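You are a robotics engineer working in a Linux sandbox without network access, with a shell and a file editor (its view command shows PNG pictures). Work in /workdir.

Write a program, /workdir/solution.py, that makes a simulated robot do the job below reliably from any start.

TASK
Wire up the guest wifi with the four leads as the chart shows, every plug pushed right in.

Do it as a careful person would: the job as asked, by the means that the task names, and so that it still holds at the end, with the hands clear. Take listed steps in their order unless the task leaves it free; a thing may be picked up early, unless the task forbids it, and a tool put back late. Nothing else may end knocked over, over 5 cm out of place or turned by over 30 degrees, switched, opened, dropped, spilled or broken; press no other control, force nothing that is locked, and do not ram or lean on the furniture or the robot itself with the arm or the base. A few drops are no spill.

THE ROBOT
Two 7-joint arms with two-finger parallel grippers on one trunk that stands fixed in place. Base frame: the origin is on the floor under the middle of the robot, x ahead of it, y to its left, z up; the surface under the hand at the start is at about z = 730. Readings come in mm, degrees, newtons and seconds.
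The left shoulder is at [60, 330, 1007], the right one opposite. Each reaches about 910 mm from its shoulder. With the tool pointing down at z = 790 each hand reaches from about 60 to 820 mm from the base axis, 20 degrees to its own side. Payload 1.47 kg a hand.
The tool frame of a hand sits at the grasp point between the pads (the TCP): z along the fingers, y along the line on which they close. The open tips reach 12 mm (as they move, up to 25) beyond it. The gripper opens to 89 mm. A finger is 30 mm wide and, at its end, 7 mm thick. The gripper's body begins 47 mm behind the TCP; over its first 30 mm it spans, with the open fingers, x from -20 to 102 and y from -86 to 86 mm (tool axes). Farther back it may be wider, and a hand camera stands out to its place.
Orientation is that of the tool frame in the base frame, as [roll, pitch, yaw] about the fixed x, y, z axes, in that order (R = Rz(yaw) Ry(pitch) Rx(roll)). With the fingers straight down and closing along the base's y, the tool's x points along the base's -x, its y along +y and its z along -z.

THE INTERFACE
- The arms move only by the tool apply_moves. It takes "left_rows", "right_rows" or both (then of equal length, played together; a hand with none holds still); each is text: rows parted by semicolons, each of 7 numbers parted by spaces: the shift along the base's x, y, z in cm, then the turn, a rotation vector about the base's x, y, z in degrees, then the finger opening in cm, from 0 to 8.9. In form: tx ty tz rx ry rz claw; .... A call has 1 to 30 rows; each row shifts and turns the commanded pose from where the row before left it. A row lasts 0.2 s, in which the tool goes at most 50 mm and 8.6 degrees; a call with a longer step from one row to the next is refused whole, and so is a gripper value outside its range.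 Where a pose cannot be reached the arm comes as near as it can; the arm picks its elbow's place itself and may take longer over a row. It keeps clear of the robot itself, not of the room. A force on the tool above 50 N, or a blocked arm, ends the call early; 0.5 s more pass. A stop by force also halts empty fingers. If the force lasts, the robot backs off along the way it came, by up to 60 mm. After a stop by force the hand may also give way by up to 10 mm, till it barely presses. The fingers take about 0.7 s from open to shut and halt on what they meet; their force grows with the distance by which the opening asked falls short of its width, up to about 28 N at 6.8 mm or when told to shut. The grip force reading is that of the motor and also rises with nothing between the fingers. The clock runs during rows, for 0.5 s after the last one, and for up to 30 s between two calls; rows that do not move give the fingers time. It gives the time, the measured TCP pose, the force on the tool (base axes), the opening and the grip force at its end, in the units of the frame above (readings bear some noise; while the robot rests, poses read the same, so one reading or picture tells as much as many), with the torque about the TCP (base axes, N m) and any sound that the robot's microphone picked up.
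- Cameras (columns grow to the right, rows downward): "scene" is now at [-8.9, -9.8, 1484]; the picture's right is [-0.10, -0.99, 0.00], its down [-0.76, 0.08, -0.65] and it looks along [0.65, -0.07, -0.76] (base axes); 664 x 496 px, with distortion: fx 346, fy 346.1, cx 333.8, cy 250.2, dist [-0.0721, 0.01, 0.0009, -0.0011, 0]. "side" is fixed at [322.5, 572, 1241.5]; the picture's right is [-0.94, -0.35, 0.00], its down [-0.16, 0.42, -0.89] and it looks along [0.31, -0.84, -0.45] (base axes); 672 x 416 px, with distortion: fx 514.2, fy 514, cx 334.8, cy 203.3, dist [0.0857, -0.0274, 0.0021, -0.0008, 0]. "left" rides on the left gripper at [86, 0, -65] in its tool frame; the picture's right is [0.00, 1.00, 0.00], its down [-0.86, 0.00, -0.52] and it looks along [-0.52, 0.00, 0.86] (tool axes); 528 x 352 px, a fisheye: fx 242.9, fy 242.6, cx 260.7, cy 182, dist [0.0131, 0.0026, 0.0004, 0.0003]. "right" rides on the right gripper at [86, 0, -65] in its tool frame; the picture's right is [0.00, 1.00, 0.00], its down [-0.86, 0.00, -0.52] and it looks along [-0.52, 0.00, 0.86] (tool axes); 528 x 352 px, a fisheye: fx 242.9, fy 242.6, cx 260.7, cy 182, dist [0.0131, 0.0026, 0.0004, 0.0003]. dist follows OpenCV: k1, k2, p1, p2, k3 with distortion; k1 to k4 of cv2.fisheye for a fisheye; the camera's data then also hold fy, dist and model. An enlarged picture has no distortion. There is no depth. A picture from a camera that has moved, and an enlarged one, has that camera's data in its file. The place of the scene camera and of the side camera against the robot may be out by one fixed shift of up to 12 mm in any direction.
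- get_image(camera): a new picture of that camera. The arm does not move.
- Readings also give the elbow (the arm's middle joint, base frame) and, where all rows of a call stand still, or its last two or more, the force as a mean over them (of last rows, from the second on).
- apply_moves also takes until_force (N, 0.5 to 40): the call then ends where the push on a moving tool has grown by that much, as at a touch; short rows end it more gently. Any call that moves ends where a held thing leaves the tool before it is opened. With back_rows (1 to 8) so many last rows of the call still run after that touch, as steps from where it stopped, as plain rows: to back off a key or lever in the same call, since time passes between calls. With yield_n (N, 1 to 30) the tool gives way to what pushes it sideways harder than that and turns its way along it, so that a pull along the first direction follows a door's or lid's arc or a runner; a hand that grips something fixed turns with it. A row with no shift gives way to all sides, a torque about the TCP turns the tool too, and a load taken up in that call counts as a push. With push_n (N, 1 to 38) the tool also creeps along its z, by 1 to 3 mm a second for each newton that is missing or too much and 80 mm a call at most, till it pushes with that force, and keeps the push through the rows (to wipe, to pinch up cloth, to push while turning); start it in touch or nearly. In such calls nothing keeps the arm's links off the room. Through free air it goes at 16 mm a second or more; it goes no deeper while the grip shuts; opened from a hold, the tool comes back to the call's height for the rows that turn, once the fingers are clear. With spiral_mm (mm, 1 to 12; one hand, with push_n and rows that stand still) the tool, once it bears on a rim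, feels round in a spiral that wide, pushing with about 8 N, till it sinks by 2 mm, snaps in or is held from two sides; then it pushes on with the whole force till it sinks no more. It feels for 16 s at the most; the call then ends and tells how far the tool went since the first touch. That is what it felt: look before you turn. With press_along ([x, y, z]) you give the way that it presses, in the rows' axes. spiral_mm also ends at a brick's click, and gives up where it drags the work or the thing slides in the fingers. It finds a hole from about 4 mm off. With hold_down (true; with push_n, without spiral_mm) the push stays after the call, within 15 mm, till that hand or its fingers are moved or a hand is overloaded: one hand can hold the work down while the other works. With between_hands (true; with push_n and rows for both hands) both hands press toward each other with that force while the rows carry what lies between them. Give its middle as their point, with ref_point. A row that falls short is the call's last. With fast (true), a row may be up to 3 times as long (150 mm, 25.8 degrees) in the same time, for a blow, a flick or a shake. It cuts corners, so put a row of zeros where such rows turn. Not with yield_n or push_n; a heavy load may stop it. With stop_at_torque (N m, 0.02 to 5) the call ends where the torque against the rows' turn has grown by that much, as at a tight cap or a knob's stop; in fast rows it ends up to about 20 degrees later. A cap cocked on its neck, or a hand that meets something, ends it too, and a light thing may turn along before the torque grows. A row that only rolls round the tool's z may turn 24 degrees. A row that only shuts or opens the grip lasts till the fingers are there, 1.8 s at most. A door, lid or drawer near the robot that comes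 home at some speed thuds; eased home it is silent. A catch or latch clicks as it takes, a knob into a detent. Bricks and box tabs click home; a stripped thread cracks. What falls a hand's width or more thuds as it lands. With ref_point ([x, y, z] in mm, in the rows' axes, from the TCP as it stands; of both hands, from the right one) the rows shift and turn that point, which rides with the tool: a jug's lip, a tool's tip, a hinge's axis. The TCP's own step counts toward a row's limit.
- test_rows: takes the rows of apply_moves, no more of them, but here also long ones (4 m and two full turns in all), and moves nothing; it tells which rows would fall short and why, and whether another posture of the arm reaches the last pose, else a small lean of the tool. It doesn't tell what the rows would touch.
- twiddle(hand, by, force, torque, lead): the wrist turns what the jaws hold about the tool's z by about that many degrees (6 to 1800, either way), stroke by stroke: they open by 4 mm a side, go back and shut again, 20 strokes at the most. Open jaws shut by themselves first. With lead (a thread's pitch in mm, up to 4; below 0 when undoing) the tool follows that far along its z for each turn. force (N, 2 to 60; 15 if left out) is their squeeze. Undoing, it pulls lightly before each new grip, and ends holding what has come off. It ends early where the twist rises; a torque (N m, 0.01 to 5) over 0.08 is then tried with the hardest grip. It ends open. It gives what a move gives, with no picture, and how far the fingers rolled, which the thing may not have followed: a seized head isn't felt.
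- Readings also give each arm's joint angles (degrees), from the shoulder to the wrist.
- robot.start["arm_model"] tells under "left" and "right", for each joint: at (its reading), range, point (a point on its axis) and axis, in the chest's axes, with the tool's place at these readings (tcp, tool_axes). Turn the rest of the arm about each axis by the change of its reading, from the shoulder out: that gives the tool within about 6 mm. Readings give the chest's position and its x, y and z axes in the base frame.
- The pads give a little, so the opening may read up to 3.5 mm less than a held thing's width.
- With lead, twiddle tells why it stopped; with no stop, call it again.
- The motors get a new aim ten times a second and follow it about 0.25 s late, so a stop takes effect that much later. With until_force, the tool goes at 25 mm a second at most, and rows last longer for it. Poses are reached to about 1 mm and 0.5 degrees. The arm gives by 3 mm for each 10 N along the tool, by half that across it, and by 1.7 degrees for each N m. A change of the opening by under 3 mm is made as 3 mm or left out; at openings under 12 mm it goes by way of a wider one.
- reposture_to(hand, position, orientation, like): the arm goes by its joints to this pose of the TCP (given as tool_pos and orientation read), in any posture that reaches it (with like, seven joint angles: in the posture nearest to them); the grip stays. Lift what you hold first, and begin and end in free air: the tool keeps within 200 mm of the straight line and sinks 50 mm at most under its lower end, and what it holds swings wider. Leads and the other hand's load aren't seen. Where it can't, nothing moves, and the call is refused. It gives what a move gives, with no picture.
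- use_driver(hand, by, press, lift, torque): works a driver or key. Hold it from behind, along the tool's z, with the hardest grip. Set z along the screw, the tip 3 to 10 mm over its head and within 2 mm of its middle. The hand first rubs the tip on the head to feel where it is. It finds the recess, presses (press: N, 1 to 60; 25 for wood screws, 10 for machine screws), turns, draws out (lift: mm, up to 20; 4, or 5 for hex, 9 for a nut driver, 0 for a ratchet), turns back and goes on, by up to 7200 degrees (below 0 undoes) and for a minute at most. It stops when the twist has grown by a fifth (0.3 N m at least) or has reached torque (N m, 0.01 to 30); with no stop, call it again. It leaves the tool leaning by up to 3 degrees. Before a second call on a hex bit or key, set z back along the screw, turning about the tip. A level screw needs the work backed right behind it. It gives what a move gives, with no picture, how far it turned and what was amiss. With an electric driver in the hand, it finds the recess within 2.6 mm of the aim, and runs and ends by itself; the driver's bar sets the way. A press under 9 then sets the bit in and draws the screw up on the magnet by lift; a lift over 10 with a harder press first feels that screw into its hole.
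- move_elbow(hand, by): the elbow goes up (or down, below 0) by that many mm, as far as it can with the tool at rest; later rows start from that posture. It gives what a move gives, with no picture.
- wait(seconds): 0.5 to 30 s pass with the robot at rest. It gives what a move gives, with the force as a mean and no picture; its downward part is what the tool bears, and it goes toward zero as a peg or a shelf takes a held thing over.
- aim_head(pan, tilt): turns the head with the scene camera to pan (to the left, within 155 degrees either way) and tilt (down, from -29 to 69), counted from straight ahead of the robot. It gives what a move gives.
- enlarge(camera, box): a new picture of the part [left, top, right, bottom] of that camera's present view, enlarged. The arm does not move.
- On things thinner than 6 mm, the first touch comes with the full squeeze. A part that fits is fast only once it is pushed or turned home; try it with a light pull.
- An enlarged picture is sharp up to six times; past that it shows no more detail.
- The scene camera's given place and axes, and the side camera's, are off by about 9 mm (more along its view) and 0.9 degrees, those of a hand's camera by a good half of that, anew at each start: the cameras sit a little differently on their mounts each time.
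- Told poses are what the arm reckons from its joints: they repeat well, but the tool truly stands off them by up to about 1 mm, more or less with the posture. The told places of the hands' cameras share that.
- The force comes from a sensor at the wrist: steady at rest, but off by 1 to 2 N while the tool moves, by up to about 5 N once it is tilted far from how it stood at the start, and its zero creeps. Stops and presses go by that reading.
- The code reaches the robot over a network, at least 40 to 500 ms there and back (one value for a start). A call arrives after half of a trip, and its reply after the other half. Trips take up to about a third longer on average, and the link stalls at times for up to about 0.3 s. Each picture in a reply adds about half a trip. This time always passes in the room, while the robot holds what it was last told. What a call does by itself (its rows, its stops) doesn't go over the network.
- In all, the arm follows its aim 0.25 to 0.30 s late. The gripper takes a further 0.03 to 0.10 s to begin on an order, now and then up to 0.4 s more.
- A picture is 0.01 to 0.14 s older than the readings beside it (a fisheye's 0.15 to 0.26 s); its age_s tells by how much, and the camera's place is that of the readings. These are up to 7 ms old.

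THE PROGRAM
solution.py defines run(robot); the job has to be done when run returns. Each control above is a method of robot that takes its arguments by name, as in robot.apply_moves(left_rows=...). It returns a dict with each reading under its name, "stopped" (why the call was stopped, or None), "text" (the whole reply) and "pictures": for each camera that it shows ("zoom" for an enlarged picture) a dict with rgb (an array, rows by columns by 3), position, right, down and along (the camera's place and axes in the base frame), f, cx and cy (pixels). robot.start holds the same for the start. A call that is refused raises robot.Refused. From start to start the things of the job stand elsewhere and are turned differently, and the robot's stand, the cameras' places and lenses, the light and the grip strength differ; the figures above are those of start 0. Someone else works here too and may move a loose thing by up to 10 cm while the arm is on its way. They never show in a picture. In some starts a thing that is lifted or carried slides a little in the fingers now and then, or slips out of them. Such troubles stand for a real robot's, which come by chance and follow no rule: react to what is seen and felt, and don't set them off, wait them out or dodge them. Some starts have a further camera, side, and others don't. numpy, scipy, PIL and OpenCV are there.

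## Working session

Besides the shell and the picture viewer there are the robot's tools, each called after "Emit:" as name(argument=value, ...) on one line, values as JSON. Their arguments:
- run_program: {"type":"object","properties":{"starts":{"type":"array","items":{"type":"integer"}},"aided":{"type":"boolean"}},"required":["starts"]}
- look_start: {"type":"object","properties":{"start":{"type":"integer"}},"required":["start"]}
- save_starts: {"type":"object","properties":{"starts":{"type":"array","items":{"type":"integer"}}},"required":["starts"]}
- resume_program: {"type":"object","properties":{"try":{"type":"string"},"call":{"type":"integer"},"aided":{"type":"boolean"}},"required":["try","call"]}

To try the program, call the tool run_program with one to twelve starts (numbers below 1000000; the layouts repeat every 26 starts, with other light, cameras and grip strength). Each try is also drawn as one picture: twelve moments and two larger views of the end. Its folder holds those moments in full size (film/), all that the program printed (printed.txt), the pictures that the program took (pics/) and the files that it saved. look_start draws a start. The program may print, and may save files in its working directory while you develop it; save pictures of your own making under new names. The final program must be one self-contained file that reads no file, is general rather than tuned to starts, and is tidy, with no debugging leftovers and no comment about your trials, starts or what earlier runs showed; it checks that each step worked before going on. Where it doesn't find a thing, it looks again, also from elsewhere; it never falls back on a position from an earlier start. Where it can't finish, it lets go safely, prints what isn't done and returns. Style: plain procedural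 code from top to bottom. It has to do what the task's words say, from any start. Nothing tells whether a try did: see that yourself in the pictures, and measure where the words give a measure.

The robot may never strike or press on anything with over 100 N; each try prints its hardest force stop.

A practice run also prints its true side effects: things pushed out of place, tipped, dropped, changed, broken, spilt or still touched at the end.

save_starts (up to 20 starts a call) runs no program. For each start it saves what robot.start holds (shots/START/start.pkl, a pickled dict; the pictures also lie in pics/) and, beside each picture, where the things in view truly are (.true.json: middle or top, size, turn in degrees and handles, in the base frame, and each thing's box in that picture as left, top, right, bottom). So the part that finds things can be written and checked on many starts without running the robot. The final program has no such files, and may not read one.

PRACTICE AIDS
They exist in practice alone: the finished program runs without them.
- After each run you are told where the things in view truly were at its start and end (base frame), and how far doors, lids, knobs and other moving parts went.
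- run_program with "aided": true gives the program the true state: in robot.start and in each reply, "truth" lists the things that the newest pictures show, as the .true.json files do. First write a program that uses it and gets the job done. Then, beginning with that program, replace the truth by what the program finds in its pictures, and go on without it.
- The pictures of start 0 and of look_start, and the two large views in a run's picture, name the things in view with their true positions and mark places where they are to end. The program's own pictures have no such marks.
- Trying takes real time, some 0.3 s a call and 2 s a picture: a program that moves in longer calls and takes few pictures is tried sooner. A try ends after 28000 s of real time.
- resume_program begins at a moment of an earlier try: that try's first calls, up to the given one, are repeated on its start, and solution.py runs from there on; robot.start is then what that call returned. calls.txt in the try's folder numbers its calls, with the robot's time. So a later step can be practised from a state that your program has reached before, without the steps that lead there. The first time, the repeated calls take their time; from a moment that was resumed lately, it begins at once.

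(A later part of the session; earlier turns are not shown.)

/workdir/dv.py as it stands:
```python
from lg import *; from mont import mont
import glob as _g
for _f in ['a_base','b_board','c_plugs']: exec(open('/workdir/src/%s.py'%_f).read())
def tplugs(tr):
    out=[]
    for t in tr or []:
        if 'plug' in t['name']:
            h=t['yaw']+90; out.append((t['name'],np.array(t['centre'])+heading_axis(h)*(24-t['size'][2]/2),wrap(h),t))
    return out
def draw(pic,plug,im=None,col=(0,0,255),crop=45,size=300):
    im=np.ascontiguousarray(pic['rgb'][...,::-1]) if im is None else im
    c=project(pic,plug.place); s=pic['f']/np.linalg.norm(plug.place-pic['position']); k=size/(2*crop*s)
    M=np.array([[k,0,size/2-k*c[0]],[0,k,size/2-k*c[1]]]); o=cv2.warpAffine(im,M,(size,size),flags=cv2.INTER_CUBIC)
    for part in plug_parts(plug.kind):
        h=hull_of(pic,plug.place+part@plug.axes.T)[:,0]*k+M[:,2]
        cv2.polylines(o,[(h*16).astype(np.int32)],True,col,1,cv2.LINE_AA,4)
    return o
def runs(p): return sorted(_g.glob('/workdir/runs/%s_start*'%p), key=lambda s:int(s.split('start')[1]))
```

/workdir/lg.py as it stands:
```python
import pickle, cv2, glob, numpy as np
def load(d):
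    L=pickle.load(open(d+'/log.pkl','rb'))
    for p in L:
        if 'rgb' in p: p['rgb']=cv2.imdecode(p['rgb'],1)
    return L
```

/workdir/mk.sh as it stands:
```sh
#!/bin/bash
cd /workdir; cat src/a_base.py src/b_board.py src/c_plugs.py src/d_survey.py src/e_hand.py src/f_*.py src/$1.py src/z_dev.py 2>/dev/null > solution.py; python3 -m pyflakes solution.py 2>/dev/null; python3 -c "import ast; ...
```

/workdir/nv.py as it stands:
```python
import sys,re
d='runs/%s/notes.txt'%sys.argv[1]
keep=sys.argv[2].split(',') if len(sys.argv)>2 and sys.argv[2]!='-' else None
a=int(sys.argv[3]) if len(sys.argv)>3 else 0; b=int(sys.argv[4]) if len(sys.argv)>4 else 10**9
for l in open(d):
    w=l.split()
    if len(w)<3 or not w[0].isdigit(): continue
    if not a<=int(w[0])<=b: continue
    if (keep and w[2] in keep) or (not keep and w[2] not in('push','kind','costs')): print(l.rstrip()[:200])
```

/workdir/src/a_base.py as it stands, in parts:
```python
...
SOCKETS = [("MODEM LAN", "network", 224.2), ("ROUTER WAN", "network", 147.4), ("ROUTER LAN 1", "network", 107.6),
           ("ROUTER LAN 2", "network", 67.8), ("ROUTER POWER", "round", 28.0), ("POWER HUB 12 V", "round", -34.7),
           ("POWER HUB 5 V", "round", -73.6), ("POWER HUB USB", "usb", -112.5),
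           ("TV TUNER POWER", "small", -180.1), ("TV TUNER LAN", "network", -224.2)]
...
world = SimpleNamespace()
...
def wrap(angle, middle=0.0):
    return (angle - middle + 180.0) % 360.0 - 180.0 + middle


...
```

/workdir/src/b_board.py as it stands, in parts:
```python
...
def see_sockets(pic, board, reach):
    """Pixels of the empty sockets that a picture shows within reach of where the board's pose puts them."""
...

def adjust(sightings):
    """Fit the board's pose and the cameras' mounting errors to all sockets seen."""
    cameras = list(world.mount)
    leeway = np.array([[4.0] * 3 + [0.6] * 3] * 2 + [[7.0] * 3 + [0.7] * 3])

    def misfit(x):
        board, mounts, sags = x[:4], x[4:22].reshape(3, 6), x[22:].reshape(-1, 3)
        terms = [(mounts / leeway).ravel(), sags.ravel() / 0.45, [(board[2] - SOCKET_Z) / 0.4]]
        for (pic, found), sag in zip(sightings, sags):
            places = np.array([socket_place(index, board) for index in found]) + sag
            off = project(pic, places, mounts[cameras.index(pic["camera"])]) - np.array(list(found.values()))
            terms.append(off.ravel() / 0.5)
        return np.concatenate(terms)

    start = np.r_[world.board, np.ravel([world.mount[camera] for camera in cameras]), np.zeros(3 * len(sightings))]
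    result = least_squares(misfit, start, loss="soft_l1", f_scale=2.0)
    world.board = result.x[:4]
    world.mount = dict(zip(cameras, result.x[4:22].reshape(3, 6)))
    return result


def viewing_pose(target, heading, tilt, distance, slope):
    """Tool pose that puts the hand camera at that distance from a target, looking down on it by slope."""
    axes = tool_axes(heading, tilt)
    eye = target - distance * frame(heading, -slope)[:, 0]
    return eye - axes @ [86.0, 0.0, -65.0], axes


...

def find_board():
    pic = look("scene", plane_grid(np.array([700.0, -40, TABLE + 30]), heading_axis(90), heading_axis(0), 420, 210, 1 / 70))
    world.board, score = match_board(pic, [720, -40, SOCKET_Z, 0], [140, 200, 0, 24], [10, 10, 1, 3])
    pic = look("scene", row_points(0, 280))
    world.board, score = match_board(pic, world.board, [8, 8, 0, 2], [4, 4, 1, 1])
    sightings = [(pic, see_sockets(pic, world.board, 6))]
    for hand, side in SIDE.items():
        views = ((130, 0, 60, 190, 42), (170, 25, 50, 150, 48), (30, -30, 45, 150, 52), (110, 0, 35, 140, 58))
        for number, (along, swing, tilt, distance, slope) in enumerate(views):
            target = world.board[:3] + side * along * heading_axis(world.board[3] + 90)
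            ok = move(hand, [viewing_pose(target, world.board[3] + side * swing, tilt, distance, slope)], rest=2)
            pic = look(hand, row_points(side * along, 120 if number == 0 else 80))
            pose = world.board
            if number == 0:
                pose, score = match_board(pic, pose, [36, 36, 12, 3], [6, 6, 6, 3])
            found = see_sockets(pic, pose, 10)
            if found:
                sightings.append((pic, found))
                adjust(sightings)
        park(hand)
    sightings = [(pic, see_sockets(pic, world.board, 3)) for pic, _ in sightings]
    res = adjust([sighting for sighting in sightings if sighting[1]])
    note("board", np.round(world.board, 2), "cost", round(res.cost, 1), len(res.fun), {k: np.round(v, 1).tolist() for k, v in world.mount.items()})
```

View /workdir/v/a.png

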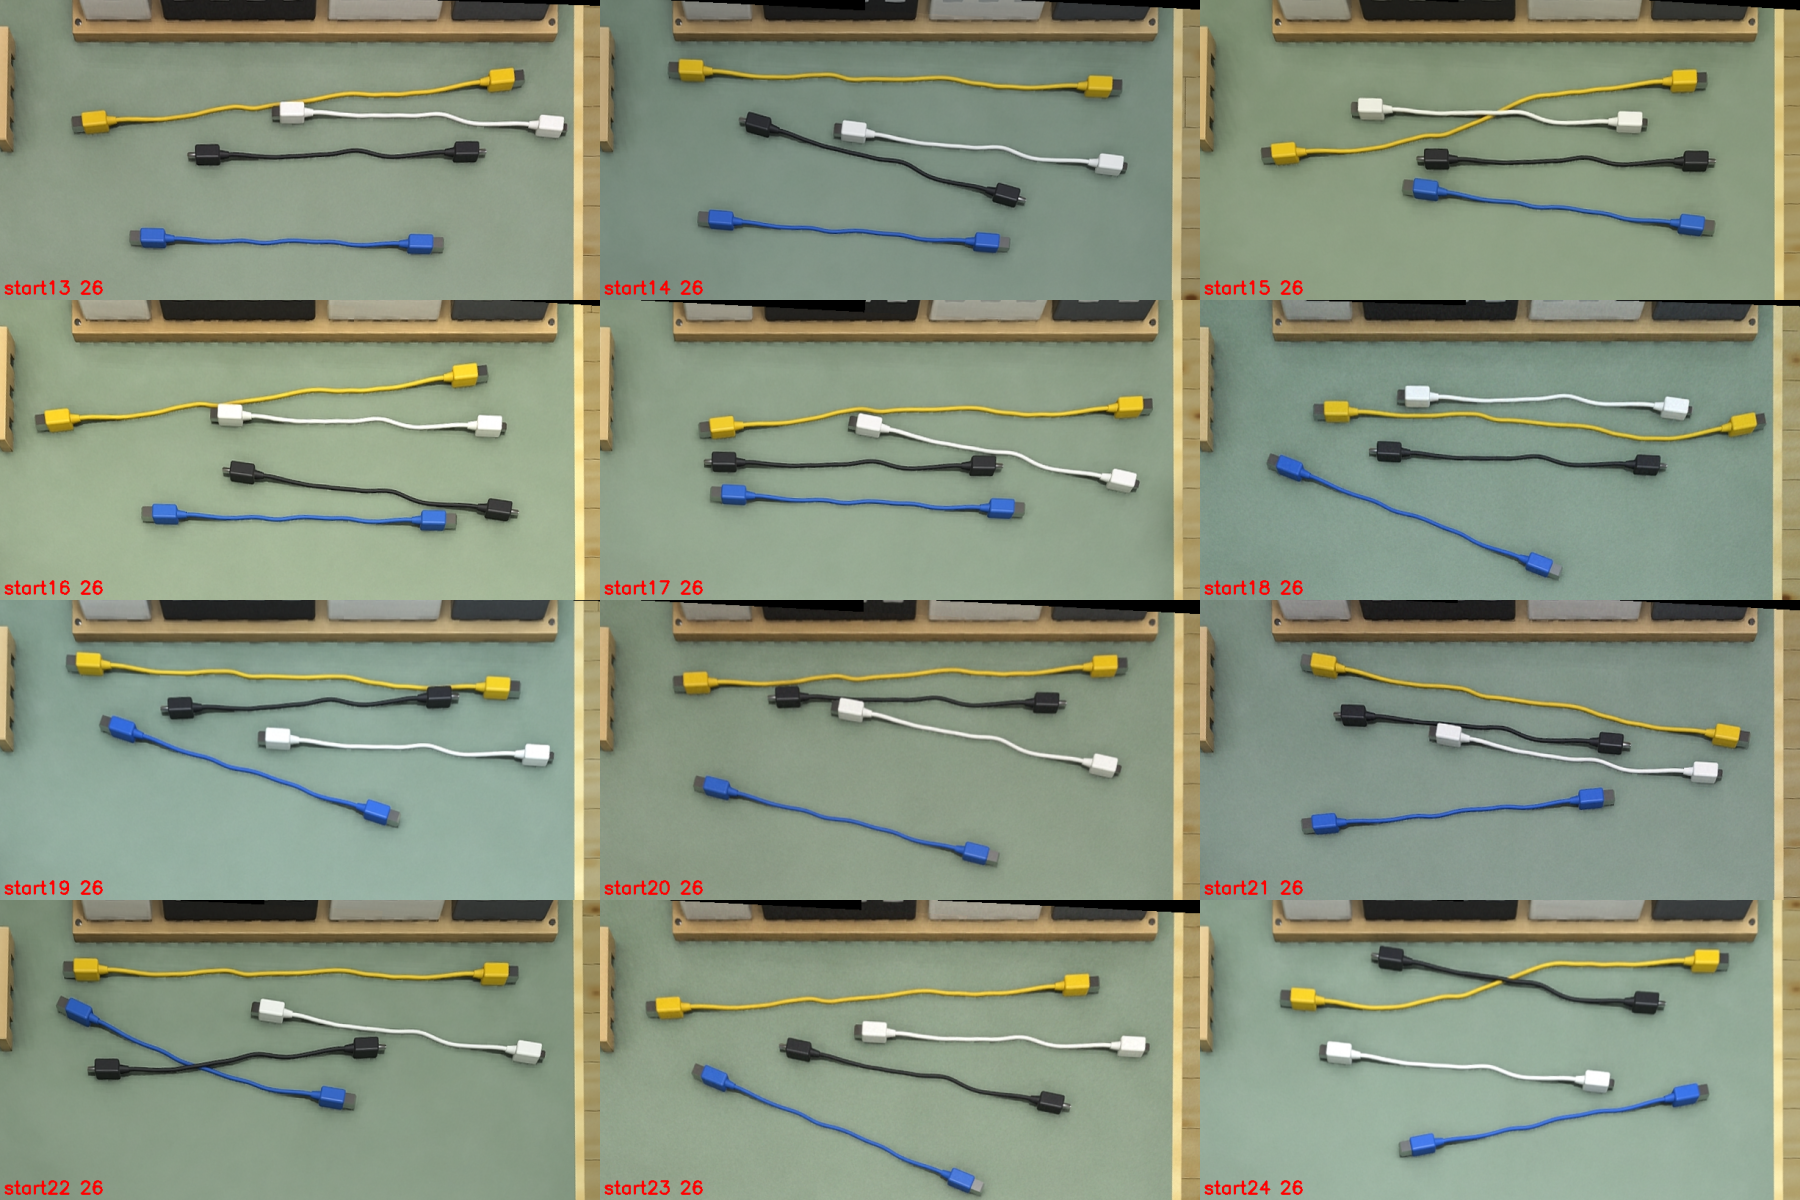

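```bash
cd /workdir && for i in 0 1 3 4 5 6 8 9 10; do awk '/CHOSE/{idx=$6} /kind.*usb/{print idx, $0}' runs/014_start$i/notes.txt | sed -e 's/np.float[0-9]*//g' | awk '{printf "%s:%.2f/%.2f ", $1, substr($6,2)+0, substr($8,2)+0} END{print ""}'; done; grep -h board runs/014_start{4,3,6}/notes.txt | cut -c1-250; python3 nv.py 014_start4 inspect,touch,closed 90 330
```

```text
8:0.27/0.87 7:0.81/0.34 7:0.70/0.11 7:0.82/0.37 7:0.76/0.01 
8:0.18/0.68 7:0.79/0.34 7:0.78/0.35 7:0.69/0.32 7:0.81/0.38 7:0.75/0.27 7:0.33/0.06 
8:0.20/0.58 7:0.79/0.29 
8:0.18/0.72 7:0.78/0.29 7:0.24/0.27 7:0.73/0.27 7:0.54/0.32 
8:0.16/0.54 7:0.72/0.19 
8:0.18/0.58 7:0.81/0.32 7:0.76/0.33 
8:0.20/0.59 7:0.78/0.27 
8:0.16/0.56 7:0.78/0.28 
8:0.15/0.57 7:0.51/0.64 7:0.77/0.30 
24 41 board [714.8 -44.6 776.1 -0.2] cost 22.20 134 {'left': [9.1, 7.6, -5.5, -0.1, -0.0, 0.3], 'right': [-1.1, 0.7, 10.7, -0.4, -0.6, -0.4], 'scene': [4.9, 1.1, 12.7, -0.3, 0.5, 0.2]}
24 41 board [664.0 -43.0 775.9 0.1] cost 10.10 132 {'left': [1.7, -2.0, -5.2, 0.1, -0.4, 0.1], 'right': [3.4, 1.2, 3.9, -0.3, -0.0, -0.1], 'scene': [-4.5, -4.7, 21.9, 0.8, 0.1, 0.6]}
24 44 board [714.1 56.9 775.9 0.1] cost 6.60 134 {'left': [1.3, -0.9, 3.4, -0.6, 0.3, -0.2], 'right': [-1.4, -0.0, -3.9, -0.4, 0.4, 0.4], 'scene': [3.2, 0.4, -4.6, -0.0, 0.3, -0.7]}
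97 163 inspect blue network [1.7 2.1 -5.4] 76.71 1.00
102 174 touch [0.6 -0.2 -0.5] [0.6 0.6 0.8]
104 178 closed 16.10 28.40 [0.4 0.1 0.5] [0.2 0.2 0.2]
161 259 inspect blue network [0.1 -6.3 -4.7] -116.09 1.00
167 271 touch [0.8 -0.4 -0.3] [0.0 -0.1 0.7]
169 274 closed 16.10 27.70 [0.5 -0.3 0.7] [0.3 0.0 0.7]
223 355 inspect yellow network [0.8 4.4 -1.9] -84.11 1.00
229 367 touch [0.4 0.1 0.4] [-0.1 0.3 -0.1]
231 370 closed 16.10 27.50 [0.7 -0.1 1.2] [0.0 0.2 -0.8]
258 410 inspect white small [0.7 4.7 -0.1] -96.01 1.00
264 424 touch [-0.6 -0.3 0.2] [0.3 0.2 -0.3]
266 426 closed 16.10 27.50 [-0.7 -0.5 1.3] [0.0 -0.1 -1.0]
328 513 inspect white usb [-1.5 2.7 -0.1] 88.55 0.91
```

```bash
cd /workdir && cat > t7.py <<'EOF'
from dv import *
import pickle,os
if not os.path.exists('v/sight.pkl'):
    D=[]
    for d in runs('01[145]'):
        try: L=load(d)
        except Exception: continue
        if not any('survey' in p['tags'] or 'run' in p['tags'] for p in L) and '011' not in d: continue
        world.mount=L[-1]['mount']; world.board=L[-1]['board']
        P=[p for p in L if 'find_board' in p['tags']][1:]
        S=[(p,see_sockets(p,world.board,3)) for p in P]
        S=[({k:v for k,v in p.items() if k not in('rgb','truth')},f) for p,f in S if f]
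        D.append((d,world.board,world.mount,S))
    pickle.dump(D,open('v/sight.pkl','wb'))
D=pickle.load(open('v/sight.pkl','rb'))
src=open('src/b_board.py').read(); a=src[src.index('def adjust'):src.index('def viewing_pose')]
import itertools
for hand,scene,sag,k in [('[4.0] * 3 + [0.6] * 3','[7.0] * 3 + [0.7] * 3',.45,1),('[6.0] * 3 + [0.6] * 3','[9.0,9,14] + [0.9] * 3',.45,1),('[6.0] * 3 + [0.6] * 3','[9.0,9,14] + [0.9] * 3',.25,1),('[6.0] * 3 + [0.6] * 3','[9.0,9,14] + [0.9] * 3',.45,1.0025)]:
    exec(a.replace('[4.0] * 3 + [0.6] * 3',hand).replace('[7.0] * 3 + [0.7] * 3',scene).replace('0.45',str(sag)))
    S0=list(SOCKETS); SOCKETS[:]=[(n,kk,al*k) for n,kk,al in S0]
    E=[];M=[]
    for d,b,m,S in D:
        world.board,world.mount=b,m; r=adjust(S); b=world.board
        E.append([wrap((b[0]-714)*7.2)/7.2,wrap((b[1]+43.3)*7.2)/7.2,b[2]-776,b[3],r.cost]); M.append(np.r_[world.mount['left'],world.mount['right'],world.mount['scene']])
        if d.endswith('t4'): print('  ',d,np.round(E[-1],2),np.round(M[-1],1))
    SOCKETS[:]=S0
    E=np.array(E); print(len(E),E.mean(0).round(2),E.std(0).round(2),np.abs(E).max(0).round(1)); print('  rms mounts',np.sqrt((np.array(M)**2).mean(0)).round(1))
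EOF
python3 t7.py
```

```text
   /workdir/runs/011_start4 [ 1.020e+00 -1.420e+00  2.000e-02 -2.400e-01  2.393e+01] [ 9.1  7.5 -5.3 -0.1 -0.   0.3 -1.   0.8 10.8 -0.4 -0.6 -0.4  4.9  1.1
 12.9 -0.3  0.5  0.2]
   /workdir/runs/014_start4 [ 0.84 -1.3   0.08 -0.24 22.19] [ 9.1  7.6 -5.5 -0.1 -0.   0.3 -1.1  0.7 10.7 -0.4 -0.6 -0.4  4.9  1.1
 12.7 -0.3  0.5  0.2]
33 [ 0.31 -0.14 -0.09  0.    9.81] [0.34 0.53 0.07 0.13 4.21] [ 1.   1.4  0.2  0.3 23.9]
  rms mounts [ 3.5  3.3  5.6  0.4  0.3  0.3  2.4  2.7  5.2  0.3  0.3  0.3  3.9  2.8
 11.5  0.5  0.4  0.5]
   /workdir/runs/011_start4 [ 1.000e+00 -1.500e+00 -1.000e-02 -2.300e-01  1.901e+01] [ 9.2  7.6 -5.3 -0.1 -0.   0.3 -0.9  0.9 10.8 -0.4 -0.6 -0.4  5.3  1.3
 13.  -0.3  0.5  0.2]
   /workdir/runs/014_start4 [ 0.82 -1.36  0.05 -0.23 17.25] [ 9.2  7.7 -5.5 -0.1 -0.   0.3 -1.   0.8 10.8 -0.4 -0.6 -0.4  5.3  1.4
 12.9 -0.3  0.5  0.2]
33 [ 0.31 -0.14 -0.09  0.    7.36] [0.33 0.54 0.06 0.13 3.35] [ 1.   1.5  0.2  0.3 19. ]
  rms mounts [ 3.5  3.3  5.6  0.3  0.3  0.3  2.5  2.7  5.3  0.3  0.3  0.3  4.6  2.8
 11.6  0.5  0.5  0.5]
   /workdir/runs/011_start4 [ 1.010e+00 -1.430e+00 -2.000e-02 -1.500e-01  3.479e+01] [ 9.1  7.8 -5.4 -0.1  0.   0.3 -0.6  0.9 11.  -0.3 -0.7 -0.5  5.9  1.3
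 13.1 -0.3  0.5  0.1]
   /workdir/runs/014_start4 [ 0.84 -1.26  0.13 -0.15 30.61] [ 9.1  7.8 -5.6 -0.1 -0.   0.3 -0.6  0.7 10.8 -0.4 -0.7 -0.5  5.8  1.3
 12.8 -0.3  0.5  0.1]
33 [ 0.31 -0.16 -0.16  0.   11.69] [0.34 0.56 0.12 0.16 6.71] [ 1.   1.4  0.4  0.4 34.8]
  rms mounts [ 3.6  3.3  5.6  0.4  0.3  0.3  2.5  2.7  5.3  0.3  0.3  0.4  4.7  2.8
 11.7  0.5  0.5  0.5]
   /workdir/runs/011_start4 [ 1.360e+00 -1.520e+00 -1.000e-02 -2.300e-01  1.692e+01] [ 9.   7.4 -5.6 -0.1 -0.   0.3 -0.7  0.7 10.6 -0.4 -0.6 -0.4  5.3  1.3
 10.8 -0.3  0.5  0.2]
   /workdir/runs/014_start4 [ 1.18 -1.39  0.05 -0.23 15.34] [ 9.   7.5 -5.7 -0.1 -0.1  0.3 -0.8  0.6 10.6 -0.4 -0.6 -0.4  5.3  1.4
 10.6 -0.3  0.5  0.2]
33 [ 0.66 -0.14 -0.09  0.    7.1 ] [0.34 0.55 0.06 0.13 3.15] [ 1.4  1.5  0.2  0.2 16.9]
  rms mounts [ 3.5  3.3  5.7  0.3  0.3  0.3  2.5  2.7  5.3  0.3  0.3  0.3  4.7  2.8
 11.3  0.5  0.5  0.5]
```

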